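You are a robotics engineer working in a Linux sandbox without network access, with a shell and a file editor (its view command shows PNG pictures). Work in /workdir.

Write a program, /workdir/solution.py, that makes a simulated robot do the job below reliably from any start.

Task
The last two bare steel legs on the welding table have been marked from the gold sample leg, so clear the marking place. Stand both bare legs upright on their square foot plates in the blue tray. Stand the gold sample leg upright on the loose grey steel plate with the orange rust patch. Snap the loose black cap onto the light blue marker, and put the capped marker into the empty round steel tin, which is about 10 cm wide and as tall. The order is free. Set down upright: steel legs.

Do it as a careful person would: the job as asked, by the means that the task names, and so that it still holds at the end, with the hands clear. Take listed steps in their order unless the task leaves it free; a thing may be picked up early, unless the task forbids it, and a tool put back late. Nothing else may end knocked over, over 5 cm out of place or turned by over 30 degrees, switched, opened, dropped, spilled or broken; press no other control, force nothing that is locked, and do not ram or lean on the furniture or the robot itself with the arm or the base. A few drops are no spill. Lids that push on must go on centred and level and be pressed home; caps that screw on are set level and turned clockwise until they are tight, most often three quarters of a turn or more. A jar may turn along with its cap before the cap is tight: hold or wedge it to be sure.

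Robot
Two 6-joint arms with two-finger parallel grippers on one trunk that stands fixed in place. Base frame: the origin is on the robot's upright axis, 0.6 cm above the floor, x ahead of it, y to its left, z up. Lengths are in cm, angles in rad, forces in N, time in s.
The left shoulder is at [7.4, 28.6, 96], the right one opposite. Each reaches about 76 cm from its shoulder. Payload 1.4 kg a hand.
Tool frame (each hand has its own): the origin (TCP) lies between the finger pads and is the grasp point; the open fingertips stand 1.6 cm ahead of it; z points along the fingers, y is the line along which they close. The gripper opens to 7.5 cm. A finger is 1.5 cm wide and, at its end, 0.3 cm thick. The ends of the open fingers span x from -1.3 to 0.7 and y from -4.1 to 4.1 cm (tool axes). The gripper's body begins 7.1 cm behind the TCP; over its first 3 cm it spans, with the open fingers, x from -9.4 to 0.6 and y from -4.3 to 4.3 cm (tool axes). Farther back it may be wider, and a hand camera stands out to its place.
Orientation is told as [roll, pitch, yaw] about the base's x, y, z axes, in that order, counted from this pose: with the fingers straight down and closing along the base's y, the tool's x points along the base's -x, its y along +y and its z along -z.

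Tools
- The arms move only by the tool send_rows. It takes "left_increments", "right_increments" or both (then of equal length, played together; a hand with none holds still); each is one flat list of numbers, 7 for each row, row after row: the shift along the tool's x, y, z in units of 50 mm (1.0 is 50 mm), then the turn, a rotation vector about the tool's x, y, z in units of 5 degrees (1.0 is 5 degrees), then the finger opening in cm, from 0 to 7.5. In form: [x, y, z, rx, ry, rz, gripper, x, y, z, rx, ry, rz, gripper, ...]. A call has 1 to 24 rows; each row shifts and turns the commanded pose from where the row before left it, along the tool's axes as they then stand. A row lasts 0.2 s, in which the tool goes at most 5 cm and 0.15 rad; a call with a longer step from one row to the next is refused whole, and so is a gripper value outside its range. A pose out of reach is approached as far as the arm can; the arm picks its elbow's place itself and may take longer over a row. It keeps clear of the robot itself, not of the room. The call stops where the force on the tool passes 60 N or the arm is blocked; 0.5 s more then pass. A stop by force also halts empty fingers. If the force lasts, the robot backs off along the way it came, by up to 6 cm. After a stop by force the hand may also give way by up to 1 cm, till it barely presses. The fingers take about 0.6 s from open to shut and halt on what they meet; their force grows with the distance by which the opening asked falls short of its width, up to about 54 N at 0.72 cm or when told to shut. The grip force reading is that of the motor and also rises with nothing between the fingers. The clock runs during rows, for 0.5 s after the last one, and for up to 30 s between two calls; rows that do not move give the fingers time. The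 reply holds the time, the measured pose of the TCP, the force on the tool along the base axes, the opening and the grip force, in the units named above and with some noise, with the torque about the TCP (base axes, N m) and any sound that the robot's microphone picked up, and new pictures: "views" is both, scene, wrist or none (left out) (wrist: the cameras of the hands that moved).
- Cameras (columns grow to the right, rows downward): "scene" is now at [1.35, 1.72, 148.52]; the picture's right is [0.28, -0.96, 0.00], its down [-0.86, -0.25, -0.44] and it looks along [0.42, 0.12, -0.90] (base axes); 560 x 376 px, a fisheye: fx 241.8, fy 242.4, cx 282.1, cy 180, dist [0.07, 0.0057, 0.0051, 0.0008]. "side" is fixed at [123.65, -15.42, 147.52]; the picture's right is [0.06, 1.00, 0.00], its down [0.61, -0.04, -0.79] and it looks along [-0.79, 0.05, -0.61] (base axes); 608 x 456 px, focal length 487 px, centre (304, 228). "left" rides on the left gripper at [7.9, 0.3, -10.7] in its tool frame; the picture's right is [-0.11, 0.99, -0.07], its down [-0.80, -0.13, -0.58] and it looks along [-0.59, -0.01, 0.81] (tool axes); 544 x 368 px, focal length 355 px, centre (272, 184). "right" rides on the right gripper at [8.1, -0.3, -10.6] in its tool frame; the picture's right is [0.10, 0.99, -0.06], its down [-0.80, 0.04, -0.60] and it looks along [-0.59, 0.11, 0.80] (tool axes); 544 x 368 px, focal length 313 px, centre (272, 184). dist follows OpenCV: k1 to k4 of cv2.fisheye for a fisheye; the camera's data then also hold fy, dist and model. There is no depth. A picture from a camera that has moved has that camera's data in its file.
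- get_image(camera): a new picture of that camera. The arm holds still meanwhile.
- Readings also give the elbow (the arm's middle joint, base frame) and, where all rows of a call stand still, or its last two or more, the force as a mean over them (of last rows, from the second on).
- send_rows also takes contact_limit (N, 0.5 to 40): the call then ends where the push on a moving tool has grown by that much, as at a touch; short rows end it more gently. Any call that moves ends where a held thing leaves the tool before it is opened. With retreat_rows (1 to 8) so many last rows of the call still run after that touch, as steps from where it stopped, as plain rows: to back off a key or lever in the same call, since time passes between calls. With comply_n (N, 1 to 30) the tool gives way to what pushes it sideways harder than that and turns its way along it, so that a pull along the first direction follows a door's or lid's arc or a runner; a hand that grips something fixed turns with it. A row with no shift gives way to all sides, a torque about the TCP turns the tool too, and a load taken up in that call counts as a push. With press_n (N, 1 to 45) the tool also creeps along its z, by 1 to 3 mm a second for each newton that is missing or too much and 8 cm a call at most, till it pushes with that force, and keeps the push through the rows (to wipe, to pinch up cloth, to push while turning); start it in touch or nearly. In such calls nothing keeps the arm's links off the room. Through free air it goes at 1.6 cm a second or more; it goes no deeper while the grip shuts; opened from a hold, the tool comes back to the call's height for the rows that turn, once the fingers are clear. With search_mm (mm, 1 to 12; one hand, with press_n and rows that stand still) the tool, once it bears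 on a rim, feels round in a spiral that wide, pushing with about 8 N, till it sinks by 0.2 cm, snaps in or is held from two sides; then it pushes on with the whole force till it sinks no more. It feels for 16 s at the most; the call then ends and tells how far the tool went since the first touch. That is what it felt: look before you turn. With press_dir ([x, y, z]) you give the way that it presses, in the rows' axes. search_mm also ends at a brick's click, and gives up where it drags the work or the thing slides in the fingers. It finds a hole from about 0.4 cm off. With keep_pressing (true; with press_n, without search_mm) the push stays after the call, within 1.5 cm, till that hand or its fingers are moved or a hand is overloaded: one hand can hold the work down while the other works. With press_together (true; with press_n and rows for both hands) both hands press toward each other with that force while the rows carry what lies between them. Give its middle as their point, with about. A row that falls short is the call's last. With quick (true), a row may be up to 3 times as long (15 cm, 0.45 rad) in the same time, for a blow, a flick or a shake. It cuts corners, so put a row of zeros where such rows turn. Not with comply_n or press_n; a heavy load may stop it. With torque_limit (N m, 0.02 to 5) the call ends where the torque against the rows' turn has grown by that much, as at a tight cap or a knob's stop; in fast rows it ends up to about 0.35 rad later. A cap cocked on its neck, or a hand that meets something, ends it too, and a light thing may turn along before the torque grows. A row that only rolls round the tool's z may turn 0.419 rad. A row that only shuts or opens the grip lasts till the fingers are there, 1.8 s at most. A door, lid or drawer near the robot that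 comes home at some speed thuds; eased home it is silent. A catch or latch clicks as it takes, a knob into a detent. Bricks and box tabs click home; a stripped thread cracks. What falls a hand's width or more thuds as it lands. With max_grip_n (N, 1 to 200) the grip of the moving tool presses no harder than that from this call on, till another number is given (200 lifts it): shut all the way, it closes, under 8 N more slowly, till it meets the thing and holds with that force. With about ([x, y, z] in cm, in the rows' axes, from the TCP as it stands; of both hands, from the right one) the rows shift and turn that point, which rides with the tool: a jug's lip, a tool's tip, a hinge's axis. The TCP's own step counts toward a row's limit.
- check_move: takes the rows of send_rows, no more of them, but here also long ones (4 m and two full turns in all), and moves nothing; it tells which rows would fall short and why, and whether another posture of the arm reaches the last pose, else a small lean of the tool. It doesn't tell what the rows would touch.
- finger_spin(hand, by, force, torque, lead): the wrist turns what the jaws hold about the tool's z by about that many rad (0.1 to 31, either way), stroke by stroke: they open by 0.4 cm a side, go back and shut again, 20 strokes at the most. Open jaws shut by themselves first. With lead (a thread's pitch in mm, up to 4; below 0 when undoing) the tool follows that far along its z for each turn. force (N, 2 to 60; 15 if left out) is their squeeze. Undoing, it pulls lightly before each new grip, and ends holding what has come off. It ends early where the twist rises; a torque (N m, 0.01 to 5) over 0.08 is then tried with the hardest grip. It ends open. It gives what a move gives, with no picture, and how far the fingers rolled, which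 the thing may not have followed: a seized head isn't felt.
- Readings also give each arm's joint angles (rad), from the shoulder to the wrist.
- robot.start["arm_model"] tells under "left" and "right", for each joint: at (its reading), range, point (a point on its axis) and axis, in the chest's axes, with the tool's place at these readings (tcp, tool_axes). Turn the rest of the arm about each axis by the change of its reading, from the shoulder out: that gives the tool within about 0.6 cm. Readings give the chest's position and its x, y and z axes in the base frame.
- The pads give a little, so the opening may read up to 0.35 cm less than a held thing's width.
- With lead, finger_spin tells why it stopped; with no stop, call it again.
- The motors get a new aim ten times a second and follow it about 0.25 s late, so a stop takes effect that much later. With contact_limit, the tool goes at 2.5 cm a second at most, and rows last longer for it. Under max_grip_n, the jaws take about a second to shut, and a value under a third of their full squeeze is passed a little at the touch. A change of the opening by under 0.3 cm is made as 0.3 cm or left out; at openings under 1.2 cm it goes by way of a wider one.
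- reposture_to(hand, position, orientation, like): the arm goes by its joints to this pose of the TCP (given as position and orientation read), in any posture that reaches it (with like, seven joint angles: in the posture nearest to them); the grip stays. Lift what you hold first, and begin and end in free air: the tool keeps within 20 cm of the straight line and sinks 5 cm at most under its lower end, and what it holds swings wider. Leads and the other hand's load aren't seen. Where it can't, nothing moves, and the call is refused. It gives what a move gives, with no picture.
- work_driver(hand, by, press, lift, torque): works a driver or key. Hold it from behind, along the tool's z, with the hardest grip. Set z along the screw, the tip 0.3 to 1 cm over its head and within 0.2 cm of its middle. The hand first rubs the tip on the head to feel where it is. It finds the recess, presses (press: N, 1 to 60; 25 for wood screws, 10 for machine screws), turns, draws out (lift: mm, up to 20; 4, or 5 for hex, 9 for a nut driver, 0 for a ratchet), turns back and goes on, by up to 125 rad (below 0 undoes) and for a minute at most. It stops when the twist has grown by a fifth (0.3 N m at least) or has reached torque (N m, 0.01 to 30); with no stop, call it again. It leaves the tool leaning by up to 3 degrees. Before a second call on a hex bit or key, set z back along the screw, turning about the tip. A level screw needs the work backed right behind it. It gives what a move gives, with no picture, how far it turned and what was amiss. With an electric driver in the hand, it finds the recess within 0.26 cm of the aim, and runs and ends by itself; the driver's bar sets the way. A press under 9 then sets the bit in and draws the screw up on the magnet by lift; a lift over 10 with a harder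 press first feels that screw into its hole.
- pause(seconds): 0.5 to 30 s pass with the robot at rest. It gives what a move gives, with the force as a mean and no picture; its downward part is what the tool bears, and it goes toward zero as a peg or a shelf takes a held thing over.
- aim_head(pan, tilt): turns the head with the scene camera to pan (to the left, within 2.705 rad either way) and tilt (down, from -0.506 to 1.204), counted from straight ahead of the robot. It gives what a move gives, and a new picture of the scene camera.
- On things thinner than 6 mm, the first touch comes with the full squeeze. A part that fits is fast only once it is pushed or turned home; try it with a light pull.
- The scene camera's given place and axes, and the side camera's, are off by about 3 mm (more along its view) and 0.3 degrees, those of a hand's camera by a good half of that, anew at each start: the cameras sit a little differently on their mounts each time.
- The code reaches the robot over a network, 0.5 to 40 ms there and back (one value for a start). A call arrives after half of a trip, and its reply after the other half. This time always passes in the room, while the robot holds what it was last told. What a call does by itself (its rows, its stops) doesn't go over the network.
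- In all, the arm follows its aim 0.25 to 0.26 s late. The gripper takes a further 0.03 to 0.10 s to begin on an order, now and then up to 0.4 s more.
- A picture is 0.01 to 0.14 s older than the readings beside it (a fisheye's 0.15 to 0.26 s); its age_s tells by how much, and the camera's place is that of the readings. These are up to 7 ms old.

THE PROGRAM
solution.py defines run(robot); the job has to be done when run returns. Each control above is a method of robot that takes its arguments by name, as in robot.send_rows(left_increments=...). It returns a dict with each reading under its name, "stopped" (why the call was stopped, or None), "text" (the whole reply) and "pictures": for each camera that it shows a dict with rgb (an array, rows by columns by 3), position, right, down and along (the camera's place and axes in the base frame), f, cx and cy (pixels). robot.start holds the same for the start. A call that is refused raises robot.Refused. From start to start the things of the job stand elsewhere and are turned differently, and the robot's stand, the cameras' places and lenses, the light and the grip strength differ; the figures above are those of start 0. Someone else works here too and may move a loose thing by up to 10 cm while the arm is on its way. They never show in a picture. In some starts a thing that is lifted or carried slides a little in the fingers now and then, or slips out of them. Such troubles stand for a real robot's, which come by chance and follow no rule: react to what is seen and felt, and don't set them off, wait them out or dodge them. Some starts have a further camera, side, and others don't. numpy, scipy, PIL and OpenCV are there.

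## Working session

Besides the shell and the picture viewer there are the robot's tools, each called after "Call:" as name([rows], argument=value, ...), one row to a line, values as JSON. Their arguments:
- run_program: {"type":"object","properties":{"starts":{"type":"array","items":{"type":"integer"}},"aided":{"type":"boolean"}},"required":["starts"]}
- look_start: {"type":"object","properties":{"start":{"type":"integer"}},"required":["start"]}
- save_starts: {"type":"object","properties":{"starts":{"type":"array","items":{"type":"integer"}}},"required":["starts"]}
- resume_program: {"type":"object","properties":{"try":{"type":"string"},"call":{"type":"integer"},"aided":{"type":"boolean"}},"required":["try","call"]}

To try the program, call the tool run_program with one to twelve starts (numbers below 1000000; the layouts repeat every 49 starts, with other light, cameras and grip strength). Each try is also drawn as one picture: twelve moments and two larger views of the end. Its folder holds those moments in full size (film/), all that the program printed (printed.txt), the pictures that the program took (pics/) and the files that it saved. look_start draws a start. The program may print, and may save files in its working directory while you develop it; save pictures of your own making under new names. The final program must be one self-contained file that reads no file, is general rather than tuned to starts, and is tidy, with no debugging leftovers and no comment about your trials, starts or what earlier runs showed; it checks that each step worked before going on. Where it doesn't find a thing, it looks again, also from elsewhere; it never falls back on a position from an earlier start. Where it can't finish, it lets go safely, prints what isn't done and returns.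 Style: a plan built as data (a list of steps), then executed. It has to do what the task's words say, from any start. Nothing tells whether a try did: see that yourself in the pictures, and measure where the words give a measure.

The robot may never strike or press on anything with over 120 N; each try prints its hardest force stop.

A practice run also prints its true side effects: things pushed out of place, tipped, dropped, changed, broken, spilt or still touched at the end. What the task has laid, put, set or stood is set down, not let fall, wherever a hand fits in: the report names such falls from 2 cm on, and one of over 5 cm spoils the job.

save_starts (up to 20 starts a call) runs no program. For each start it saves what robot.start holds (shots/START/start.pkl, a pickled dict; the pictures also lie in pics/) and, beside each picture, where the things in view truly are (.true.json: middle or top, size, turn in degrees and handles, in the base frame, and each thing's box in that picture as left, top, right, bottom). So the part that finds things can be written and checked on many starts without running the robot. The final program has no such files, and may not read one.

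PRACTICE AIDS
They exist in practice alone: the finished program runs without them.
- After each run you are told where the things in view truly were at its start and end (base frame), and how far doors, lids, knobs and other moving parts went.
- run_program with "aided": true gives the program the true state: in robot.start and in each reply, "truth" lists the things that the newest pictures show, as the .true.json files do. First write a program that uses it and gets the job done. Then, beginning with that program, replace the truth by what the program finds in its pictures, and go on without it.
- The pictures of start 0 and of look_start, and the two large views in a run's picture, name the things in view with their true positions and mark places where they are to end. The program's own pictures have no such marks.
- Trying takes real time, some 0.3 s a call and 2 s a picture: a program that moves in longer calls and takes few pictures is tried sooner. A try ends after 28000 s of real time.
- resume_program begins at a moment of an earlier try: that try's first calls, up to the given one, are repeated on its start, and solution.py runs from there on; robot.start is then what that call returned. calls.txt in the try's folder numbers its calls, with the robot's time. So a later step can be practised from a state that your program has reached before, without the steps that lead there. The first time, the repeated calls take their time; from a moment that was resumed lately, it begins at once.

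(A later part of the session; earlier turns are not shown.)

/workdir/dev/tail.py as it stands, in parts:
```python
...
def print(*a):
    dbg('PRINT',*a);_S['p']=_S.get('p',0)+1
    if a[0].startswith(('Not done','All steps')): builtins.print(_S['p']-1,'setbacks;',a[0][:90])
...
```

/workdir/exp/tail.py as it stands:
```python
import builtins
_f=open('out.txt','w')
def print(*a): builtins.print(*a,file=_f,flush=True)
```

```bash
cd /workdir && cat src/70_look* src/35_est* && cat dev/tail.py dev/x_hold.py build.sh dev/o.sh dev/sub.py
```

```text
# ---------------------------------------------------------------- going and looking

PARK = {"left": 2.2, "right": -2.2}
SIGHT = unit(np.array([0, -0.24, 1]))
OVER_ALL = LEG_HEIGHT + 1
LOW_CARRY, HIGH_CARRY = 2.0, 4.5


class Worker:
    """Moves the hands about, looks for things, and takes them up and sets them down."""

    def __init__(self, robot, kinds):
        self.link = Link(robot)
        self.scene = Scene(self.link, kinds)
        self.planner = Planner(self.scene)
        self.arms = self.planner.arms

    def travel(self, arm, goal):
        thing, start = arm.held, arm.aim
        floor = self.scene.table + (0 if self.planner.ground else OVER_ALL)
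        space = self.scene.space(arm, max(arm.gap, arm.opening), floor, but=[thing])
        heavy = bool(thing and thing.kind.grip.weight)
        if thing:
            space.load = carried(thing.local, thing.kind.grip.balls)
        if heavy:
            standing = floor + inv(thing.local)[2, 3]
            start = shifted(start, (max(goal[2, 3], standing + HIGH_CARRY) - start[2, 3]) * UP)
        for gap in (1.8, 1.0) if thing else (5.0, 2.5, 1.0):
            poses = space.route(start, goal, gap, level=heavy)
            if poses is not None and heavy:
                heights = np.where(self.planner.inland(carried(poses, space.load)) > -5, LOW_CARRY, HIGH_CARRY)
                return self.carry(arm, space.lowered(poses, standing + heights - 0.3, 1.6))
            if poses is not None:
                return arm.follow(poses[1:])
        raise Setback(f"there is no free way for the {arm.side} arm")

    def carry(self, arm, poses):
        """Take a leg along the poses, a few at a time. If it catches, it has slid down in the fingers."""
        arm.move(poses[0])
        for part in np.array_split(poses[1:], (len(poses) + 1) // 3):
            before = arm.aim
            arm.follow(part)
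            if norm(arm.error) > 2.8:
                arm.follow([*part[::-1], before, *straight(before, shifted(before, 3 * UP), 1)])
                arm.held.slid(3)
                raise Setback(f"the {arm.held.name} caught on something")

    def park(self, but=None):
        for arm in self.arms:
            azimuth = PARK[arm.side]
            pose = hand_pose(arm.kinematics.base + (26 * np.cos(azimuth), 26 * np.sin(azimuth), 5), azimuth, 0.25)
            if arm is not but and apart(arm.aim, pose)[0] > 5:
                self.travel(arm, pose)

    def go(self, arm, goal):
        self.park(but=arm)
        self.travel(arm, goal)

    def viewpoints(self, arm, target, shunned):
        """Tool poses, high over all things, from which the hand's camera faces the target; with their costs."""
        heading, tilt, height = grid(np.arange(0, 6.2, 0.15), np.arange(-0.3, 0.9, 0.1), (4.5, 8)).T
        poses = hand_pose(np.outer(self.scene.table + OVER_ALL + height, UP), heading, tilt)
        cameras = poses @ arm.camera
        rays = cameras[:, :3, :3] @ SIGHT
        distances = (target[2] - cameras[:, 2, 3]) / rays[:, 2]
        eyes = target - distances[:, None] * rays
        poses = shifted(poses, eyes - cameras[:, :3, 3])
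        costs = self.scene.space(arm, OPEN, self.scene.table + OVER_ALL - 2).strain(poses[:, None])
        costs += 0.12 * distances + 0.25 * norm(arm.kinematics.angles(poses) - arm.goal, axis=1)
        blinds = self.scene.solids(but=[thing for thing in self.scene.resting() if norm(thing.place - target) < 4])
        for point in target + ring(3, 3, 0, 6):
            costs += 0.7 * np.any([solid.hides(eyes, point) for solid in blinds], 0)
        for eye in shunned:
            costs += 4 * np.exp(-(norm(eyes - eye, axis=1) / 14) ** 2)
        return poses, costs

    def look_at(self, target, shunned=(), arms=None):
        """Bring a hand's camera to bear on the target, away from the shunned viewpoints; tells which arm."""
        arms = arms or self.arms
        poses, costs = map(np.array, zip(*(self.viewpoints(arm, target, shunned) for arm in arms)))
        choice = cheapest(costs, "place to look from")
        arm = arms[choice[0]]
        arm.opening = OPEN
        self.go(arm, poses[choice])
        return arm

    def confirm(self, thing, arms=None):
        """Whether a hand's camera shows the whole thing at or near its supposed place."""
        shunned = []
        for attempt in range(4):
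            arm = self.look_at(thing.place, shunned, arms)
            before = thing.place
            match = self.scene.update(arm.side, thing)[thing]
            stayed = norm(thing.place - before) < 2.5
            thing.sure = bool(match.merit > 0.44 and match.shown > 0.65 and stayed)
            if thing.sure:
                thing.last_seen = thing.place
            if thing.sure or attempt and match.merit < 0.38:
                break
            shunned.append((arm.pose @ arm.camera)[:3, 3])
        return thing.sure

    def middle(self):
        places = [thing.place for thing in self.scene.resting()]
        return np.mean(places or [(50, 0, self.scene.table)], 0)

    def spot(self, view, thing):
        """Poses, best first, where the head's picture seems to show the thing."""
        guesses = self.scene.guesses(view, thing, self.middle(), 70, self.scene.resting(but=[thing]))
        return [pose for score, pose in guesses[:3] if score > 0.2]

    def locate(self, thing):
        """Get a close look at the thing: where it was, where the head sees it, or wherever a hand does."""
        self.free_hands()
        if thing.known and self.confirm(thing):
            return
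        start = 0.5 * self.middle() if thing.last_seen is None else thing.last_seen
        thing.lose()
        self.park()
        for pose in self.spot(self.scene.view("scene"), thing):
            thing.rests(pose, 1.0)
            if self.confirm(thing):
                return
            thing.lose()
        places = self.middle() + grid(span(45, 15), span(45, 15), [0])
        for place in sorted(places[SHELF.distance(places + 8 * UP) > 1], key=lambda place: norm((place - start)[:2]))[:14]:
            with suppress(Setback):
                view = self.scene.view(self.look_at(place).side)
                self.scene.check(view)
                if self.scene.seek(view, thing, place, 22).good and self.confirm(thing):
                    return
            thing.lose()
        raise Setback(f"the {thing.name} is nowhere to be seen")

    def survey(self):
        """Find all the things with the head, and make sure of each with a hand's camera."""
        self.park()
        self.link.call("aim_head", pan=0.0, tilt=0.95)
        view, things = self.scene.view("scene"), list(self.scene.things.values())
        for thing in things:
            for pose in [] if thing.known else self.spot(view, thing)[:1]:
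                thing.rests(pose, 1.0)
        self.scene.check(view)
        for arm in self.arms:
            with suppress(Setback):
                self.scene.check(self.scene.view(self.look_at(self.middle(), arms=[arm]).side))
        for thing in sorted(things, key=lambda thing: not thing.known):
            if not thing.sure:
                self.locate(thing)
        self.planner.note_ground()

    def recheck(self, arm, thing, cameras, must_see=True):
        """Refine the thing's place from where the arm stands; a setback if it is no longer there."""
        before = thing.pose
        for camera in cameras:
            match = self.scene.update(camera)[thing]
            distance, angle = apart(before, thing.pose)
            if distance > 2.5 or angle > 0.3 and thing.kind.period > 1:
                raise Setback(f"the {thing.name} has moved")
            if match.good or match.shown > 0.2 and match.merit > 0.3 + 0.15 * match.shown:
                return
            must_see = must_see or match.shown > 0.5 and match.merit < 0.22 + 0.15 * match.shown
        if must_see:
            thing.sure = False
            raise Setback(f"the {thing.name} isn't seen in its place")

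    def take(self, arm, thing, grasp):
        grip = thing.kind.grip
        arm.opening = grip.opening
        self.go(arm, backed(thing.pose @ grip.grasps[grasp]))
        self.recheck(arm, thing, (arm.side, "scene"))
        goal = thing.pose @ grip.grasps[grasp]
        arm.move(backed(goal, 5))
        arm.move(goal if grip.weight else shifted(goal, 0.8 * UP), 1)
        arm.settle()
        if not grip.weight and arm.touch(0.8):
            self.scene.felt_table(arm)
        arm.fingers(0)
        if not 0.8 < arm.gap < 2.5:
            self.let_go(arm, grip.opening)
            raise Setback(f"the fingers missed the {thing.name}")
        thing.held_by(arm, grasp)
        arm.lift_point = apply(thing.local, [grip.balance])[0]
        arm.follow([arm.aim] * 3, grip.weight)
        arm.move(shifted(arm.aim, (LOW_CARRY if grip.weight else LIFT) * UP), 0.7)
        if grip.weight:
            arm.weigh()

    def let_go(self, arm, opening):
        arm.follow([arm.aim] * 3, 0.0)
        arm.lift_point = np.zeros(3)
        if arm.held:
            arm.held.rests(arm.held.pose, 0.7)
        arm.fingers(opening)
        arm.move(backed(arm.aim), 1)

    def put(self, arm, goals, support=None):
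        """Set the held thing down at the best of the goals, which go with the support if that has shifted."""
        thing = arm.held
        grasp = inv(thing.local)
        pose = goals.poses[cheapest(self.planner.strain(arm, thing, grasp[None], goals)[0], f"place for the {thing.name}")]
        self.go(arm, shifted(pose @ grasp, goals.hover * UP))
        if support:
            before = support.pose
            self.recheck(arm, support, (arm.side, "scene"), must_see=False)
            pose = support.pose @ inv(before) @ pose
        hover = shifted(pose @ grasp, goals.hover * UP)
        arm.move(hover)
        arm.settle(0.2)
        landed = arm.touch(goals.hover, 5.5)
        excess = thing.place[2] - pose[2, 3]
        if not landed or support and excess > 2.6:
            arm.move(shifted(hover, 2 * UP))
            if landed:
                thing.slid(min(excess, 3))
                support.sure = False
            raise Setback(f"the {thing.name} didn't come down where it should")
        self.let_go(arm, goals.opening or thing.kind.grip.opening)
        self.scene.check(self.scene.view(arm.side))

    def free_hands(self):
        for arm in self.arms:
            if arm.held:
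                self.put(arm, self.planner.on_table(arm.held))

    def fetch(self, thing, finish):
        """Get the thing into a hand, with a grasp that suits what is to come; tells the arm."""
        for _ in range(4):
            if not thing.holder:
                self.locate(thing)
            arm, grasp, stop = self.planner.choose(thing, finish())
            if not thing.holder:
                self.take(arm, thing, grasp)
            if not stop:
                return arm
            self.put(arm, stop)
        raise Setback(f"no fitting grasp was got on the {thing.name}")

    def bring(self, thing, goals, support=None):
        """Put the thing at one of the goals; these are worked out anew as the scene changes."""
        if support and not (support.sure and thing.holder):
            self.locate(support)
        arm = self.fetch(thing, lambda: self.planner.leaving(thing, goals()).min(-1, initial=np.inf))
        self.put(arm, goals(), support)

    def recover(self):
        """After a setback: note what has left the fingers, and draw the hands back."""
        for arm in self.arms:
            if arm.held and arm.gap < 0.6:
                arm.held.rests(arm.held.pose, 1.5)
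                arm.lift, arm.lift_point = 0.0, np.zeros(3)
                arm.move(backed(arm.aim, 3))

    def withdraw(self):
        """Set down what is held, on a free place or else right below, and take the hands away."""
        with suppress(Setback):
            self.recover()
            self.free_hands()
        for arm in self.arms:
            with suppress(Setback):
                self.recover()
                if arm.held and arm.touch(arm.held.place[2] - self.scene.table):
                    self.let_go(arm, arm.held.kind.grip.opening)
        with suppress(Setback):
            self.park()


# ---------------------------------------------------------------- what isn't known exactly

class Estimate:
    """One Gaussian over the errors of cameras and arms, the table's height and the things' poses."""

    def __init__(self):
        self.mean, self.covariance = np.zeros(0), np.zeros((0, 0))

    def add(self, spread):
        slots = np.arange(len(spread)) + len(self.mean)
        self.mean, self.covariance = np.pad(self.mean, (0, len(spread))), np.pad(self.covariance, (0, len(spread)))
        self.fade(slots, spread, 0)
        return slots

    def fade(self, slots, spread, kept):
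        """Keep only this part of what is known about the slots."""
        self.mean[slots] *= kept
        self.covariance[slots] *= kept
        self.covariance[:, slots] *= kept
        self.loosen(slots, np.multiply(spread, np.sqrt(1 - kept ** 2)))

    def loosen(self, slots, spread):
        self.covariance[slots, slots] += np.square(spread)

    def slopes(self, function, state):
        """Derivatives of a function of stacked states; the first axis runs over the state."""
        return (function(state + 1e-5 * np.eye(len(state))) - function(state)) / 1e-5

    def weigh(self, state, rows, misses):
        """Mean and covariance given measurements of unit noise that are linear round the state."""
        shared = self.covariance @ rows.T
        gain = np.linalg.solve(rows @ shared + np.eye(len(rows)), shared.T).T
        covariance = self.covariance - gain @ shared.T
        return self.mean + gain @ (misses + rows @ (state - self.mean)), (covariance + covariance.T) / 2

    def impose(self, function, noise):
        """Take in that a function of the state is zero within this noise."""
        rows = self.slopes(function, self.mean).T
        self.mean, self.covariance = self.weigh(self.mean, rows / noise, -function(self.mean) / noise)

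    def explore(self, state, pixels, score):
        """The likely state near this one with the best score, sought along the directions
        that move the pixels most."""
        values, vectors = np.linalg.eigh(self.covariance)
        root = vectors * np.sqrt(values.clip(0))
        motion = self.slopes(pixels, state).reshape(len(state), -1).T @ root
        _, sizes, axes = np.linalg.svd(motion / np.sqrt(len(motion) / 2), full_matrices=False)
        sizes, axes = sizes[:6], axes[:6] @ root.T
        chance = np.random.default_rng(0)
        count = int(np.clip(60 * np.prod(np.maximum(sizes / 2, 1)), 300, 9000))
        trials = 1.4 * chance.normal(size=(count, len(sizes)))
        for step in (3, 2, 1.5, 1, 0.5, 0):
            merits = score(state + trials @ axes, step < 2) - 0.25 * dot(trials, trials)
            best = trials[np.argsort(-merits)[:24]]
            trials = best + np.minimum(step / sizes, 0.7) * chance.normal(size=(20,) + best.shape)
            trials = np.vstack([best, *trials])
        return state + best[0] @ axes


# ================================================================ development only
import builtins,pickle,time,traceback
np.set_printoptions(precision=2,suppress=True,linewidth=200)
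_f=open('out.txt','w');_T={};_L=[];_S={'n':0,'t':0,'v':0}
def dbg(*a): builtins.print('[%d %.0f]'%(_S['n'],_S['t']),*a,file=_f,flush=True)
def print(*a):
    dbg('PRINT',*a);_S['p']=_S.get('p',0)+1
    if a[0].startswith(('Not done','All steps')): builtins.print(_S['p']-1,'setbacks;',a[0][:90])
_call=Link.call
def call(s,name,**k):
    r=_call(s,name,**k);_S['n']+=1;_S['t']=s.reading['time']
    for t in r.get('truth') or []:
        if 'centre' in t or 'top' in t: _T[t['name']]={'tilt':0,'centre':t.get('top'),**t,'n':_S['n']}
    _L.append((name,k,r))
    if r.get('heard'): dbg('HEARD',r['heard'])
    if r.get('stopped'): dbg('STOP',r['text'])
    return r
Link.call=call
def terr(t):
    N={'blue tray':['blue steel tray'],'gold leg':['gold sample leg'],'tin':['quench tin'],'cap':['marker cap']}.get(t.name,['fresh steel leg','marked steel leg'] if 'bare' in t.name else [t.name])
    C=[_T[n] for n in N if n in _T]
    if not C or not t.known: return ''
    c=min(C,key=lambda c:norm(t.place[:2]-c['centre'][:2]));y=np.radians(c['yaw'])+('marker' in c['name'])*np.pi/2
    return ' e%.1f/%d'%(norm(t.place[:2]-c['centre'][:2]),np.degrees(wrap(yaw_of(t.pose)-y,t.kind.period if t.name!='cap' else 2*np.pi)))+('t%d'%c['tilt'] if c['tilt'] not in(0,90) else '')
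def sn(t): return t.name.split()[0 if 'leg' in t.name else -1]
_view=Scene.view
def view(s,camera):
    v=_view(s,camera);v.rgb=s.link.reading['pictures'][camera]['rgb'];v.n=_S['n'];_S['view']=v;return v
Scene.view=view
def draw(s,v,M,tag):
    dbg(tag,v.camera,'z%.1f'%s.table,' | '.join('%s %d%% %.2f%s%s'%(sn(t),100*m.shown,m.merit,'' if m.good else '!!',terr(t)) for t,m in M.items() if m.shown))
    im=np.ascontiguousarray(np.asarray(v.rgb,np.uint8)[...,::-1]);im[v.free<.5]=im[v.free<.5]*.8+np.float32([25,0,25])
    for t in s.things.values():
        if not t.known: continue
        col=(255,255,0) if t not in M else (0,255,0) if M[t].good else (0,0,255)
        for q in v.pixels(apply(s.relative(v,t,s.estimate.mean),s.edges(v,t,s.estimate.mean)[0])):
            q=q*.5+q.mean(0)*.5
            if abs(q).max()<2000: cv2.line(im,*[tuple(x) for x in np.round(q*16).astype(int)],col,1,cv2.LINE_AA,4)
    cv2.imwrite('v%03d_%s.jpg'%(v.n,v.camera),im)
_check=Scene.check
def check(s,v):
    M=_check(s,v);draw(s,v,M,'check');v.M=M;return M
Scene.check=check
_seek=Scene.seek
def seek(s,v,t,around,radius,match=None):
    p=t.pose if t.known else None;m=_seek(s,v,t,around,radius,match)
    if m is not match and m.good: dbg('  seek moved',t.name,'by',np.array(apart(p,t.pose)) if p is not None else '','to',t.place);draw(s,v,{**getattr(v,'M',{}),t:m},'  seek')
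    return m
Scene.seek=seek
def short(x): return x.name if isinstance(x,Thing) else x.side if isinstance(x,Arm) else str(x) if isinstance(x,(int,float,np.integer,bool)) else ''
def traced(cls,name,after=False):
    f=getattr(cls,name)
    def g(s,*a,**k):
        if not after: dbg('>',name,*map(short,a))
        r=f(s,*a,**k)
        if after: dbg('   ',s.side,name,*map(short,a),'->',r,'at',s.pose[:3,3],'htl',np.array(hand_turns(s.pose)),'err',(s.pose-s.aim)[:3,3],'lift %.1f gap %.2f'%(s.lift,s.gap))
        return r
    setattr(cls,name,g)
for n in ('take','put','locate'): traced(Worker,n)
for n in ('stand','cap_marker','press','stow_marker'): traced(Job,n)
for n in ('touch','fingers','weigh','settle'): traced(Arm,n,True)
_follow=Arm.follow
def follow(s,poses,lift=None):
    _follow(s,poses,lift)
    if lift is not None and lift<0: dbg('    press',lift,s.pose[:3,3],(s.pose-s.aim)[:3,3],(1000*(s.angles-s.goal)).round(),s.link.reading[s.side+'_force'],s.gap)
Arm.follow=follow
def tell(job,tag):
    if _T:
        job.link.call('get_image',camera='side' if 'side' in job.link.robot.start['pictures'] else 'scene');a,b=_T['marker'],_T['marker cap']
        y=np.radians(a['yaw'])+np.pi/2;d=np.subtract(b['centre'],a['centre'])
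        dbg('    TRUE',tag,a['centre'],a['tilt'],b['tilt'],'rel',d@turn(y*UP),'dyaw %d'%wrap(b['yaw']-a['yaw']-180,360),'dist %.2f'%norm(d),'' if a['n']==b['n']==_S['n'] else 'STALE')
_scoop=Job.scoop
def scoop(s,arm,way):
    def move(pose,step=1.5,lift=None):
        if step==.25: tell(s,'start')
        Arm.move(arm,pose,step,lift)
        if step==.25: tell(s,'slid')
    arm.move=move
    try: return _scoop(s,arm,way)
    finally: del arm.move
Job.scoop=scoop
_carry=Worker.carry
def carry(s,arm,poses):
    E=[]
    def follow(p,lift=None): Arm.follow(arm,p,lift);E.append('%.1f/%.1f'%(arm.held.place[2]-s.scene.table,norm(arm.error)))
    arm.follow=follow
    try: return _carry(s,arm,poses)
    finally: del arm.follow;dbg('    carry',*E)
Worker.carry=carry
_lb=View.light_blue_in
def lb(s,p): r=_lb(s,p);dbg('    blue %.2f'%r);return r
View.light_blue_in=lb
_wd=Thing.weigh_direction
def wd(s,e): _wd(s,e);dbg('    taper %.1f'%e,terr(s))
Thing.weigh_direction=wd
_press=Job.press
def press(s,arm,*a):
    tell(s,'before');draw(s.scene,s.scene.view(arm.side),{},'pic');_press(s,arm,*a);tell(s,'after')
Job.press=press
_run=run
def run(robot):
    t0=time.process_time();_L.append(('start',{},robot.start))
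    try: _run(robot)
    except Exception: dbg(traceback.format_exc());raise
    finally: pickle.dump(_L,open('log.pkl','wb'));dbg('cpu %.0f'%(time.process_time()-t0))
def quick(robot):
    _L.append(('start',{},robot.start))
    job=Job(robot)
    for t in robot.start.get('truth') or []:
        if 'centre' in t: _T[t['name']]=t
    job.park();job.link.call("aim_head", pan=0.0, tilt=0.95);job.link.call("get_image",camera="scene")
    N={'blue tray':'blue steel tray','gold leg':'gold sample leg','tin':'quench tin','cap':'marker cap','first bare leg':'fresh steel leg','second bare leg':'marked steel leg'}
    sc=job.scene
    for n,t in sc.things.items():
        c=_T[N.get(n,n)];t.rests(flat(*c['centre'],np.radians(c['yaw'])+('marker' in c['name'])*np.pi/2),.3);t.sure=True
    z=_T['marker']['centre'][2]-.65
    sc.estimate.impose(lambda s:s[...,sc.height]+72-z,.2);sc.check(sc.view('scene'));job.planner.note_ground()
    return job
def experiment(f):
    global _run
    _run=lambda robot:f(quick(robot))
@experiment
def _(job):
    leg=job.bare[0]
    job.locate(leg)
    arm,grasp,stop=job.planner.choose(leg,job.planner.leaving(leg,job.planner.in_tray(leg,job.tray)).min(-1))
    def T(tag):
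        job.link.call('get_image',camera=arm.side);t=_T['fresh steel leg'];P=leg.pose
        dbg(tag,'rel',np.array(t['centre'])-apply(P,[(0,0,8.9)])[0],'tilt',t['tilt'],'foot',t['foot_top_z'][0],'gap',arm.gap,'err',(arm.pose-arm.aim)[:3,3],'' if t['n']==_S['n'] else 'STALE')
    f=arm.fingers
    def fingers(o): f(o);T('grip')
    arm.fingers=fingers
    w=arm.weigh
    def weigh(): T('lifted');w()
    arm.weigh=weigh
    try:
        job.take(arm,leg,grasp);T('taken')
        for i in range(8):
            arm.send([arm.goal]*12);T('hold')
        A=arm.aim
        for i in range(5):
            arm.move(shifted(A,(0,0,3)),2);T('up')
            arm.move(shifted(A,(-5,3,3)),2);T('over')
            arm.move(shifted(A,(0,0,3)),2);arm.move(A,.6);T('down')
    except Setback as e:
        dbg('SETBACK',e);T('end')
#!/bin/sh
cd /workdir; cat src/*.py > solution.py; [ "$1" = final ] || cat dev/tail.py $@ >> solution.py; python3 -m py_compile solution.py
#!/bin/sh
# o.sh run from to [width]
awk -v a=$2 -v b=$3 '{n=substr($1,2)+0; if(n>=a&&n<=b)print}' /workdir/runs/$1/out.txt | grep -v "${SKIP:-settle}" | cut -c1-${4:-170}
def sub(f,a,b):
    f='/workdir/'+f;s=open(f).read();assert s.count(a)==1,(f,a,s.count(a));open(f,'w').write(s.replace(a,b))
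def method(f,name,new):
    """replace a def (any indent) by new text"""
    import re
    f='/workdir/'+f;L=open(f).read().split('\n')
    idx=[i for i,l in enumerate(L) if re.match(r'\s*(def|class) %s\b'%name,l)];assert len(idx)==1,(name,idx)
    i=idx[0];ind=len(L[i])-len(L[i].lstrip());j=i+1
    while j<len(L) and (not L[j].strip() or len(L[j])-len(L[j].lstrip())>ind): j+=1
    while not L[j-1].strip(): j-=1
    if not new.strip(): j+=1
    open(f,'w').write('\n'.join(L[:i]+(new.strip('\n').split('\n') if new.strip() else [])+L[j:]))
```

```bash
cd /workdir && cat src/50_scene* src/30_view*
```

```text
# ---------------------------------------------------------------- the scene

TABLE_GUESS, TABLE_DOUBT = 72.0, 1.5
REACH = 91
FINGER_CORNERS = np.array([
    (0.9, -0.2, 1.9), (-1, -0.2, 1.9), (0.9, 0.6, 1.9), (1.2, 1.3, -2), (1.4, 3.4, -4.4), (1.4, 3.4, -6.6),
    (1.4, -0.15, -6.6), (-9.4, -0.2, -5.1), (-9.4, 3, -5.1), (-9.4, -0.2, -6.6)])
PALM_CORNERS = grid((-9.4, 0.8), (-4.6, 4.6), (-6.4, -9))
BALL_CORNERS = unit(grid(*[(-1, 0, 1)] * 3))


def best_first(trials):
    return sorted(trials, key=lambda trial: -trial[0])


class Thing:
    """A thing of the job. Its pose is kept from the table top, or from the hand that holds it."""

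    def __init__(self, scene, name, kind):
        self.scene, self.name, self.kind = scene, name, kind
        self.slots, self.size = scene.estimate.add(np.ones(6)), scene.estimate.add([0.015])
        self.local = self.holder = self.grasp = self.last_seen = None
        self.sure, self.right_way_round = False, 0.0

    @property
    def known(self):
        return self.local is not None

    @property
    def pose(self):
        return self.pose_in(self.scene.estimate.mean)

    @property
    def place(self):
        return self.pose[:3, 3]

    @property
    def solids(self):
        pose = self.pose
        return [solid.at(pose) for solid in self.kind.solids]

    def pose_in(self, state):
        if self.holder:
            parent = self.holder.pose_at(self.holder.angles, state)
        else:
            parent = frame((TABLE_GUESS + state[..., self.scene.height]) * UP)
        return parent @ self.local @ nudge(state[..., self.slots])

    def lose(self):
        if self.holder:
            self.holder.held = None
        self.local, self.holder, self.sure = None, None, False

    def rests(self, pose, doubt):
        """Note that the thing rests at about this place."""
        self.lose()
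        self.local = flat(*pose[:2, 3], self.scene.floor_at(pose[:2, 3]) + self.kind.rest, yaw_of(pose))
        self.scene.estimate.fade(self.slots, (doubt, doubt, 0.04, 0.004, 0.004, doubt / 8), 0)

    def held_by(self, arm, grasp):
        self.local, self.holder, self.grasp, arm.held = inv(self.kind.grip.grasps[grasp]), arm, grasp, self
        self.scene.estimate.fade(self.slots, np.zeros(6), 0)

    def slid(self, distance):
        """Note that the thing hangs this much lower in the fingers."""
        self.local = inv(self.holder.pose) @ shifted(self.pose, -distance * UP)

    def weigh_direction(self, evidence):
        """Take in how much a picture speaks for its lying this way round."""
        self.right_way_round = 0.4 * abs(self.right_way_round) + evidence
        if self.right_way_round < 0:
            self.rests(self.pose @ flat(0, 0, 0, np.pi), 0.3)


@dataclass
class Match:
    """How a thing fits a picture, and the estimate that would follow from it."""
    thing: Thing
    local: np.ndarray
    mean: np.ndarray
    covariance: np.ndarray
    shown: float = 0.0
    merit: float = 0.0

    @property
    def good(self):
        return self.merit > 0.42

    @property
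    def weight(self):
        return self.shown * (self.merit - 0.3)

    def believe(self):
        estimate = self.thing.scene.estimate
        self.thing.local, estimate.mean, estimate.covariance = self.local, self.mean.copy(), self.covariance.copy()


class Scene:
    """Where the things are, as the pictures have shown them."""

    def __init__(self, link, kinds):
        self.link, self.estimate = link, Estimate()
        self.height = self.estimate.add([TABLE_DOUBT])
        self.arms = {side: Arm(link, self.estimate, side) for side in SIDES}
        self.mounts = {side: self.estimate.add([0.15] * 3 + [0.003] * 3) for side in SIDES}
        self.mounts["scene"] = self.estimate.add([0.3, 0.3, 0.5] + [0.006] * 3)
        self.things = {name: Thing(self, name, kind) for name, kind in kinds.items()}

    @property
    def table(self):
        return TABLE_GUESS + self.estimate.mean[self.height[0]]

    def resting(self, but=()):
        return [thing for thing in self.things.values() if thing.known and not thing.holder and thing not in but]

    def solids(self, but=()):
        return TRUNK + [solid for thing in self.things.values() if thing.known and thing not in but
                        for solid in thing.solids]

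    def floor_at(self, place):
        """How far over the table a thing at this place stands."""
        foot = np.array([*place, self.table + 0.1])
        return max([thing.kind.floor for thing in self.resting() if thing.solids[-1].distance(foot) < 0.2], default=0)

    def intrudes(self, thing, state):
        """Whether the thing would reach into one whose place is sure."""
        solids = [solid for other in self.resting(but=[thing]) if other.sure for solid in other.solids]
        return bool(thing.kind.grip) and clearance(carried(thing.pose_in(state)[None], thing.kind.grip.balls), solids)[0] < -0.7

    def space(self, arm, opening, floor=-np.inf, but=()):
        """The free space for an arm, among the things and the other arm."""
        other, = (other for other in self.arms.values() if other is not arm)
        balls = np.vstack([link_balls(other.kinematics, other.angles), carried(other.pose, np.array([(-1, 0, -9, 12)]))])
        solids = self.solids(but) + [Solid(frame(ball[:3]), np.full(3, ball[3]), ball[3]) for ball in balls]
        return Space(arm.kinematics, self.estimate.mean[arm.offsets], solids, floor, opening)

    def felt_table(self, arm):
        """Take in that this arm's fingertips rest on the table."""
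        _, tilt, lean = hand_turns(arm.pose)
        angles, drop = arm.angles, fingertip_drop(tilt) + abs(lean) * arm.gap / 2
        arm.age()
        self.estimate.impose(
            lambda state: arm.pose_at(angles, state)[..., 2, 3:] - drop - TABLE_GUESS - state[..., self.height], 0.15)

    def camera_pose(self, view, state):
        pose = view.told_pose @ nudge(state[..., self.mounts[view.camera]])
        if view.camera in SIDES:
            arm = self.arms[view.camera]
            angles = arm.angles
            pose = arm.pose_at(angles, state) @ inv(arm.kinematics.pose(angles)) @ pose
        return pose

    def relative(self, view, thing, state):
        """From the thing's frame, at its true size, to the camera's."""
        sizing = 1 + state[..., None, thing.size] * (1, 1, 1, 0)
        return inv(self.camera_pose(view, state)) @ thing.pose_in(state) * sizing

    def view(self, camera):
        """A new picture, with the robot's own parts left out."""
        view = View(camera, self.link.call("get_image", camera=camera)["pictures"][camera])
        to_camera = inv(view.told_pose)
        for side, arm in self.arms.items():
            arm.age()
            balls = arm.balls()
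            if side == camera:
                balls = balls[:6]
                finger = FINGER_CORNERS + (0, arm.gap / 2, 0)
                for corners in (finger, finger * (1, -1, 1), PALM_CORNERS):
                    view.cover(apply(to_camera @ read_pose(self.link.reading, side), corners))
            for ball in balls:
                view.cover(apply(to_camera, ball[:3] + min(ball[3], 5) * BALL_CORNERS))
        top = apply(to_camera, grid(range(0, 80, 2), range(-60, 40, 2), [self.table]))
        top = top[view.shows(top) & ~SHELF.at(to_camera).hides(top, np.zeros(3))]
        if len(top):
            view.table_colour = np.median(sample(view.colour, view.pixels(top)), 0)
        return view

    def edges(self, view, thing, state):
        """The thing's edges that nothing else hides, and how many its whole outline has."""
        to_thing = inv(thing.pose_in(state))
        eye = (to_thing @ self.camera_pose(view, state))[:3, 3]
        outline = thing.kind.outline(eye)
        return unhidden(outline, [solid.at(to_thing) for solid in self.solids(but=[thing])], eye), len(outline)

    def align(self, view, things, state):
        """The likely state in which these things' outlines lie best on the picture's edges."""
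        parts, directions = [], []
        for thing in things:
            edges, relative = self.edges(view, thing, state)[0], self.relative(view, thing, state)
            edges = edges[(abs(view.pixels(apply(relative, edges.mean(1))) - view.centre) < view.centre + 30).all(1)]
            if len(edges):
                parts.append((thing, edges.mean(1)))
                directions.extend(view.direction(apply(relative, edges)))
        if len(directions) < 8:
            return state

        def middles(states):
            return np.concatenate([apply(self.relative(view, thing, states), points) for thing, points in parts], -2)

        return self.estimate.explore(state, lambda states: view.pixels(middles(states)),
                                     lambda states, sharp: view.response(middles(states), directions, sharp).sum(-1))

    def match(self, view, thing, state):
        """Fit one thing to the picture, beginning near this state."""
        match = Match(thing, thing.local, self.align(view, [thing], state), self.estimate.covariance)
        edges, whole = self.edges(view, thing, match.mean)
        middles = edges.mean(1)
        for reach in (3, 2, 1.5, 1.5):
            relative = self.relative(view, thing, match.mean)
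            seen = apply(relative, edges)
            shown = view.shows(seen.mean(1)).sum()
            if shown < 8:
                return match
            normals, shifts, clear = view.trace(seen, reach)
            slopes = self.estimate.slopes(
                lambda states: view.pixels(apply(self.relative(view, thing, states), middles)), match.mean)
            noise = 0.4 + 0.04 * view.focal[0] / norm(seen.mean(1), axis=1)
            fitting = clear / (1 + (shifts / (reach * noise)) ** 4)
            weights = np.sqrt(fitting * min(1, 20 / shown)) / noise
            match.mean, match.covariance = self.estimate.weigh(
                match.mean, (dot(slopes, normals) * weights).T, shifts * weights)
        support = fitting + view.response(seen.mean(1), view.direction(seen), True)
        match.shown = shown / whole
        match.merit = support.sum() / 2 / (shown + 3) + 0.06 * view.likeness(thing.kind, relative)
        return match

    def check(self, view):
        """Bring the estimate up to date with a picture; tells how each resting thing matches it."""
        for thing in self.resting():
            self.estimate.loosen(thing.slots, (0.08, 0.08, 0, 0, 0, 0.01))
        state = self.align(view, self.resting(), self.estimate.mean)
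        matches = {thing: self.match(view, thing, state) for thing in self.resting()}
        for thing in sorted(matches, key=lambda thing: -matches[thing].merit * matches[thing].shown):
            if matches[thing].shown:
                matches[thing] = self.match(view, thing, state)
            if matches[thing].good:
                matches[thing].believe()
                state = self.estimate.mean
        return matches

    def guesses(self, view, thing, around, radius, rivals):
        """Scores and poses, best first, where the picture looks most like the thing, clear of the rivals."""
        kind, camera = thing.kind, self.camera_pose(view, self.estimate.mean)
        step = 0.4 if view.camera in SIDES else 0.7
        places = grid(around[0] + span(radius, step), around[1] + span(radius, step), [self.table + kind.rest])
        reach = np.min([norm(places - arm.kinematics.base, axis=1) for arm in self.arms.values()], 0)
        places = places[(reach < REACH) & (norm((places - around)[:, :2], axis=1) < radius)]
        places = places[view.shows(apply(inv(camera), places)) & ~SHELF.hides(places, camera[:3, 3])]
        for rival in rivals:
            places = places[norm(places - rival.place, axis=1) > rival.kind.core + kind.core]
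        first = replace(kind, cues=kind.cues[:1])
        likeness = [view.likeness(first, inv(camera) @ shifted(flat(0, 0, 0, yaw), places))
                    for yaw in np.arange(0, kind.period, 0.5)]
        places = places[np.max(likeness, 0) > 0.2]
        tiles, tile_of = np.unique(places // (17 * step), axis=0, return_inverse=True)
        rough = best_first(trial for tile in range(len(tiles)) for trial in best_first(
            view.scan(kind, camera, places[tile_of == tile], np.arange(0, kind.period, 0.3 * step), False))[:10])
        shifts, turns = step * grid(span(1.2, 0.3), span(1.2, 0.3), [0]), step * span(0.2, 0.1)
        fine = [best_first(view.scan(kind, camera, pose[:3, 3] + shifts, yaw_of(pose) + turns, True))[0]
                for _, pose in rough[:80]]
        found = []
        for score, pose in best_first((score - 0.003 * norm(pose[:3, 3] - around), pose) for score, pose in fine):
            if all(norm((pose - better)[:3, 3]) > radius / 8 for _, better in found):
                found.append((score, pose))
        return found

    def seek(self, view, thing, around, radius, match=None):
        """Look for a better place for the thing than this match gives it; tells the best match."""
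        before = Match(thing, thing.local, self.estimate.mean.copy(), self.estimate.covariance.copy())
        twins = [other for other in self.resting(but=[thing]) if other.kind.outline is thing.kind.outline]
        best, sure, least = before, thing.sure, match.weight + (0.06 if thing.sure else 0.03) if match else 0
        for _, pose in self.guesses(view, thing, around, radius, twins)[:4]:
            if before.local is not None:
                known = yaw_of(before.local)
                pose = flat(*pose[:3, 3], known + wrap(yaw_of(pose) - known, thing.kind.period))
            thing.rests(pose, 1.0)
            trial = self.match(view, thing, self.estimate.mean)
            if trial.merit > 0.46 and trial.shown > 0.55 and trial.weight > least and not self.intrudes(thing, trial.mean):
                best, sure, least = trial, False, trial.weight
        best.believe()
        thing.sure = sure
        return match if match and best is before else best

    def update(self, camera, wanted=None):
        """Take a picture and follow the things in it, also where they have been moved."""
        view = self.view(camera)
        matches = self.check(view)
        for thing, match in matches.items():
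            if thing is wanted or match.shown > 0.5 and match.merit < 0.4:
                match = matches[thing] = self.seek(view, thing, thing.place, 14, match)
            if thing.kind is CAP and match.good and match.shown > 0.9:
                relative = self.relative(view, thing, self.estimate.mean)
                if relative[2, 3] < 45:
                    thing.weigh_direction(view.taper(relative))
        return matches


# ---------------------------------------------------------------- pictures

DIRECTIONS = 16


def sample(image, pixels):
    """Bilinear values of an image at any array of pixels; zero outside."""
    count = pixels.size // 2
    sheet = np.zeros((count // 256 + 1, 256, 2), np.float32)
    sheet.reshape(-1, 2)[:count] = pixels.reshape(-1, 2).clip(-9, 9999)
    values = cv2.remap(image, sheet, None, cv2.INTER_LINEAR).reshape(-1, *image.shape[2:])
    return values[:count].reshape(pixels.shape[:-1] + image.shape[2:])


def blurred(image, sigma):
    return cv2.GaussianBlur(image, (0, 0), sigma)


def told_pose(picture):
    axes = np.c_[picture["right"], picture["down"], picture["along"]]
    return frame(picture["position"], Rotation.from_matrix(axes).as_matrix())


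class View:
    """A picture with its camera's model. Points are given to it in the camera's frame."""

    def __init__(self, camera, picture):
        self.camera, self.told_pose = camera, told_pose(picture)
        self.focal = np.array([picture["f"], picture.get("fy", picture["f"])])
        self.centre = np.array([picture["cx"], picture["cy"]]) - 0.5
        self.fisheye = picture["dist"] if picture.get("model") == "fisheye" else None
        red, green, blue = cv2.split(np.log(np.asarray(picture["rgb"], np.float32) + 12))
        self.colour = cv2.merge([(red + green + blue) / 3, red - green, blue - green])
        self.table_colour = np.median(self.colour[::8, ::8], (0, 1))
        self.vivid = self.colour * np.float32([1, 2.5, 1.8])
        self.free = np.pad(np.ones(np.subtract(red.shape, 6), np.float32), 3)

    def pixels(self, points):
        if self.fisheye is None:
            gain = 1 / np.maximum(points[..., 2], 0.1)
        else:
            radius = np.hypot(points[..., 0], points[..., 1]) + 1e-9
            angle = np.arctan2(radius, points[..., 2])
            gain = angle * np.polyval([*self.fisheye[::-1], 1], angle * angle) / radius
        return points[..., :2] * gain[..., None] * self.focal + self.centre

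    def cover(self, corners):
        """Leave out the part of the picture that a convex piece of the robot fills."""
        if corners[:, 2].min() > 1:
            hull = cv2.convexHull(self.pixels(corners).round().astype(np.int32))
            cv2.fillConvexPoly(self.free, hull, 0)

    def shows(self, points):
        return sample(self.free, self.pixels(points)) > 0.9

    @cached_property
    def edge_maps(self):
        """How much an edge of each direction stands out at each pixel: a broad map and a sharp one."""
        smooth = blurred(self.vivid, 0.7)
        right, down = cv2.Sobel(smooth, -1, 1, 0) / 8, cv2.Sobel(smooth, -1, 0, 1) / 8
        y, x = np.mgrid[-5:6, -5:6]
        maps = []
        for angle in np.arange(DIRECTIONS) * np.pi / DIRECTIONS:
            c, s = float(np.cos(angle)), float(np.sin(angle))
            streak = np.exp(-((x * c + y * s) / 3.5) ** 2 - ((y * c - x * s) / 0.8) ** 2)
            slope = cv2.filter2D(down * c - right * s, -1, streak / streak.sum())
            maps.append(np.einsum("ijk,ijk->ij", slope, slope))
        power = np.array(maps)
        strength = power / (power + 0.02 ** 2 + 0.5 * power.mean(0))
        broad = [blurred(cv2.dilate(layer, np.ones((3, 3))), 2) for layer in strength]
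        return [np.array([(layer - cv2.blur(layer, (31, 31))) * self.free for layer in layers])
                for layers in (broad, strength)]

    def direction(self, edges):
        x, y = np.moveaxis(np.diff(self.pixels(edges), axis=-2)[..., 0, :], -1, 0)
        return np.round(np.arctan2(y, x) / np.pi * DIRECTIONS).astype(int) % DIRECTIONS

    def response(self, middles, directions, sharp):
        column, row = np.moveaxis(self.pixels(middles) + 0.5, -1, 0)
        rows, columns = self.free.shape
        return self.edge_maps[sharp][directions, row.clip(0, rows - 1).astype(int),
                                     column.clip(0, columns - 1).astype(int)]

    def trace(self, edges, reach):
        """For each edge: its normal, how far along it the picture's edge lies, and how clear that is."""
        ends = self.pixels(edges)
        normals = unit(ends[:, 1] - ends[:, 0]) @ [[0, 1], [-1, 0]]
        points = ends[:, :1] + np.linspace(0.05, 0.95, 9)[:, None] * (ends[:, 1:] - ends[:, :1])
        offsets = span(reach + 1.5, 0.5)
        profiles = sample(self.vivid, points[:, :, None] + offsets[:, None] * normals[:, None, None]).mean(1)
        slopes = 2 * norm(ndimage.gaussian_filter1d(profiles, 1.1, 1, order=1), axis=-1)
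        before, here, after = slopes[:, 2:-4], slopes[:, 3:-3], slopes[:, 4:-2]
        shifts = offsets[3:-3] + 0.25 * np.clip((before - after) / np.minimum(before - 2 * here + after, -1e-9), -1, 1)
        clear = (here > before) * (here >= after) * here ** 2 / (
            here ** 2 + 0.02 ** 2 + 0.1 * here.max(1, keepdims=True) ** 2)
        best = np.arange(len(edges)), np.argmax(clear * np.exp(-(shifts / reach) ** 2), 1)
        return normals, shifts[best], clear[best] * (sample(self.free, points).mean(1) > 0.7)

    def level(self, points, measure, part):
        """The quantile of a measure of colour over each set of points; NaN where too few show."""
        pixels = self.pixels(points)
        shown = sample(self.free, pixels) > 0.9
        values = np.sort(np.where(shown, measure(sample(self.colour, pixels)), np.nan))
        level = np.take_along_axis(values, (part * shown.sum(-1, keepdims=True)).astype(int), -1)[..., 0]
        return np.where(shown.mean(-1) > 0.3, level, np.nan)

    def likeness(self, kind, poses):
        """How well the colours speak for a thing of this kind at each pose, up to 1."""
        scores = []
        for cue in kind.cues:
            marked, plain = (self.level(apply(poses, points), lambda colour: colour @ cue.tint, part)
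                             for points, part in ((cue.marked, 0.35), (cue.plain, cue.part)))
            scores.append(np.nan_to_num(marked - plain, nan=0.3).clip(-0.5, 1))
        return (np.mean(scores, 0) + np.min(scores, 0)) / 2

    def taper(self, pose):
        """How much more the shading changes toward the -x end of a cap at this pose than toward the other."""
        _, y, z = inv(pose)[:3, 3]
        bands = np.linspace((-1.9, 1.4, -1.0, 0.3), (-1.4, 1.9, -0.3, 1.0), 6).T
        x, angle = grid(bands.ravel(), np.arctan2(z, y) + span(0.75, 0.15)).T
        skin = np.c_[x, 0.7 * np.cos(angle), 0.7 * np.sin(angle)]
        outer, inner = sample(self.colour, self.pixels(apply(pose, skin)))[:, 0].reshape(2, 2, 6, -1).mean(2)
        behind, ahead = np.log(abs(outer - inner).mean(1) + 0.01)
        return behind - ahead

    def light_blue_in(self, pose):
        """How clearly the mouth of a tin at this pose shows a spot that is both lighter and bluer than the rest."""
        mouth = grid(span(4.2, 0.2), span(4.2, 0.2), [TIN_HEIGHT])
        colour = sample(blurred(self.colour, 1.5), self.pixels(apply(pose, mouth[norm(mouth[:, :2], axis=1) < 4.2])))
        brightness, red, blue = (colour - np.median(colour, 0)).T
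        return np.quantile(np.minimum(brightness / 0.5, (blue - red) / 0.1), 0.99)

    def strangeness(self, colour):
        """How unlike the table a colour is, lit or in shade."""
        brightness, red, blue = np.moveaxis(colour - self.table_colour, -1, 0)
        return norm([(brightness + 0.15) / 0.7, red / 0.09, blue / 0.11], axis=0)

    def scan(self, kind, camera, places, yaws, sharp):
        """For each yaw, the score and pose of the best of these neighbouring places."""
        to_camera, middle, trials = inv(camera), places.mean(0), []
        shifts = (places - middle) @ camera[:3, :3]
        for pose in flat(*middle, yaws):
            edges = apply(to_camera @ pose, kind.outline((inv(pose) @ camera)[:3, 3]))
            poses = shifted(to_camera @ pose, shifts)
            strange = self.level(apply(poses, kind.cues[0].plain), self.strangeness, 0.6)
            scores = (self.response(edges.mean(1) + shifts[:, None], self.direction(edges), sharp).sum(-1) / max(len(edges), 1)
                      + 0.3 * self.likeness(kind, poses) - 0.2 * (np.nan_to_num(strange, nan=1).clip(0.7, 2) - 0.7))
            trials.append((scores.max(), camera @ poses[scores.argmax()]))
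        return trials
```

```bash
cd /workdir && ls runs | tr '\n' ' '; echo; ls dev; grep -l "press_together" runs/*/calls.txt; grep -l "search_mm" runs/*/calls.txt; grep -l "press_n" runs/*/calls.txt; du -sh runs; df -h /workdir | tail -1; python3 -c "import mujoco; print(mujoco.__version__)"
```

```text
004_start0 005_start3 005_start4 006_start0 006_start1 006_start11 006_start2 006_start27 006_start3 006_start4 006_start5 006_start6 006_start7 006_start8 006_start9 007_start3 007_start8 008_start3 008_start8 009_start6 009_start7 010_start108 010_start109 010_start110 010_start111 010_start112 010_start113 010_start114 010_start115 010_start116 010_start125 010_start139 010_start141 011_start0 011_start7 012_start3 013_start0 013_start10 013_start11 013_start12 013_start14 013_start2 013_start3 013_start4 013_start5 013_start6 013_start8 013_start9 014_start0 014_start10 014_start12 014_start2 014_start9 015_start0 016_start4 017_start0 017_start10 017_start11 017_start12 017_start13 017_start14 017_start19 017_start2 017_start3 017_start4 017_start5 017_start8 
cal.py
cal2.py
geo.py
load.py
o.sh
replay.py
stat.py
sub.py
t_cap.py
t_cap2.py
t_check.py
t_find.py
t_fric.py
t_hfind.py
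t_plan.py
t_stat.py
t_tin.py
tail.py
truth.py
viz.py
x_hold.py
zoom.py
5.8G	runs
/dev/vda        252G  7.5G   74G  10% /
3.10.0
```

View /workdir/start0/pics/000_side.png

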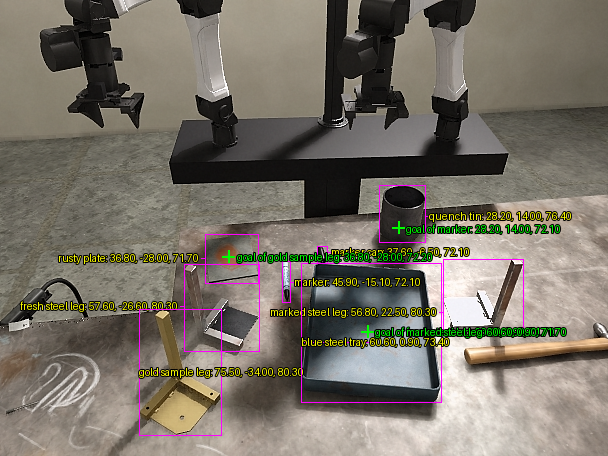

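```bash
cd /workdir && for r in 004_start0 005_start3 007_start3 008_start3 009_start6; do echo "== $r"; ls runs/$r | head -12 | tr '\n' ' '; head -c 300 runs/$r/calls.txt; echo; head -c 600 runs/$r/printed.txt; done; ls /workdir; grep -l "press_together\|search_mm\|press_n" -r /workdir --include=*.py | head
```

```text
== 004_start0
calls.txt film film.png log.pkl pics printed.txt solution.py 1 0.8 s send_rows
2 1.5 s send_rows
3 2.2 s send_rows
4 3.4 s aim_head
5 3.5 s get_image
6 6.0 s send_rows
7 7.6 s send_rows
8 9.3 s send_rows
9 10.6 s send_rows
10 12.4 s send_rows
11 14.7 s send_rows
12 16.9 s send_rows
13 18.6 s send_rows
14 20.9 s send_rows
15 22.1 s send_rows
16 22.1 s get_imag
[{'name': 'fresh steel leg', 'centre': [57.6, -26.6, 80.3], 'size': [9.6, 9.6, 17.8], 'yaw': 63.0, 'tilt': 0, 'foot_top_z': [71.4, 89.2]}, {'name': 'blue steel tray', 'top': [60.6, 0.9, 71.7], 'size': [27.0, 21.0], 'yaw': 171.0}, {'name': 'marked steel leg', 'centre': [56.8, 22.5, 80.3], 'size': [9.6, 9.6, 17.8], 'yaw': 179.0, 'tilt': 0, 'foot_top_z': [71.4, 89.2]}, {'name': 'gold sample leg', 'centre': [75.5, -34.0, 80.3], 'size': [9.6, 9.6, 17.8], 'yaw': -34.0, 'tilt': 0, 'foot_top_z': [71.4, 89.2]}, {'name': 'rusty plate', 'centre': [36.8, -28.0, 71.7], 'size': [15.0, 11.0, 0.5], 'yaw': 10.== 005_start3
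calls.txt film film.png log.pkl pics printed.txt solution.py 1 1.4 s send_rows
2 4.7 s send_rows
3 6.7 s send_rows
4 6.7 s get_image
5 9.8 s send_rows
6 9.8 s get_image
7 14.0 s send_rows
8 15.3 s send_rows
9 16.1 s send_rows
10 16.8 s send_rows
11 17.6 s send_rows
12 18.3 s send_rows
13 19.0 s send_rows
14 19.8 s send_rows
15 22.9 s send_rows
16 23.6 s send_
plain left t 15.3 at [36.11  4.51 87.36] err [ 0.1   0.15 -0.36] [ 2. 13. -7.  6.  5.  3.] F [4.7, -1.6, 0.9] gap 7.48
plain left t 16.1 at [37.84  3.29 87.9 ] err [0.05 0.04 0.21] [-2. -9.  6. -6.  8. -3.] F [-5.1, 2.2, -0.5] gap 7.48
plain left t 16.8 at [36.32  4.1  87.47] err [ 0.06  0.17 -0.57] [ 2. 17. -3.  2.  5.  2.] F [4.8, -0.7, -1.2] gap 7.48
plain left t 17.6 at [34.28  5.1  87.84] err [ 0.17  0.09 -0.31] [ 4. 15. -8.  4. -1.  7.] F [6.0, -2.1, -0.1] gap 7.48
plain left t 18.3 at [35.72  4.26 87.89] err [-0.14  0.03  0.05] [-3. -7.  8. -4.  3. -3.] F [-7.4, 3.4, -0.2] gap 7.48
plai== 007_start3
calls.txt film film.png log.pkl pics printed.txt solution.py 1 4.4 s send_rows
2 9.7 s send_rows
3 12.8 s send_rows
4 14.0 s send_rows
5 15.1 s send_rows
6 16.3 s send_rows
7 17.5 s send_rows
8 18.6 s send_rows
9 21.2 s send_rows
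10 22.5 s send_rows
11 24.6 s send_rows
12 24.7 s get_image
13 26.2 s send_rows
14 26.2 s get_image
15 31.4 s send_rows
16 32.5 s s
above right t 12.8 at [39.16 -1.06 79.49] err [0.17 0.12 0.01] [ 1.  4. -5. -4. -5.  3.] F [3.9, 4.5, -0.5] gap 4.0
settled right t 18.6 at [39.04 -1.18 79.46] err [ 0.05  0.   -0.02] [-2.  1.  0. -2.  3.  3.] F [1.6, 1.8, -0.5] gap 4.0
down right t 21.2 at [38.96 -1.23 75.03] err [-0.03 -0.05  1.05] [  0. -32.  -2.  36.  -0.  -5.] F [-5.3, -6.1, 8.3] gap 3.98
shut right t 24.6 at [38.98 -1.25 75.1 ] err [-0.01 -0.07  0.07] [-1. -2. -1.  5.  0. -6.] F [-1.4, -0.3, 1.0] gap 1.21
    marker [43.7, -0.7, 73.6] y-75.0 t90
up right t 26.2 at [39.05 -1.19 78.4 ] err [ 0.06 -0.01 -0.08] [-1.  4. -4. == 008_start3
calls.txt film film.png log.pkl out.txt pics printed.txt solution.py 1 5.4 s send_rows
2 8.1 s send_rows
3 13.5 s send_rows
4 17.2 s send_rows
5 18.4 s send_rows
6 19.5 s send_rows
7 22.2 s send_rows
8 23.6 s send_rows
9 25.5 s send_rows
10 25.5 s get_image
11 27.1 s send_rows
12 29.6 s send_rows
13 31.6 s send_rows
14 33.7 s send_rows
15 35.5 s send_rows
16 35.5 s g
Traceback (most recent call last):
  File "solution.py", line 528, in run
    try: go(b)
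         ~~^^^
  File "solution.py", line 544, in go
    goto(b,h,shifted(T@inv(rel),4*UP),z);b.line(h,shifted(T@inv(rel),UP+ax),1)
    ~~~~^^^^^^^^^^^^^^^^^^^^^^^^^^^^^^^^
  File "solution.py", line 510, in goto
    if P is None: raise Exception('no route')
calls.txt film film.png log.pkl out.txt pics printed.txt solution.py 1 5.4 s send_rows
2 8.9 s send_rows
3 14.2 s send_rows
4 17.6 s send_rows
5 18.7 s send_rows
6 19.9 s send_rows
7 22.6 s send_rows
8 24.1 s send_rows
9 25.9 s send_rows
10 25.9 s get_image
11 27.4 s send_rows
12 30.8 s send_rows
13 32.9 s send_rows
14 33.0 s get_image
15 34.7 s send_rows
16 36.5 s s
__pycache__
build.sh
dev
exp
pics
runs
shots
solution.py
src
src_old
start0
tmp
```

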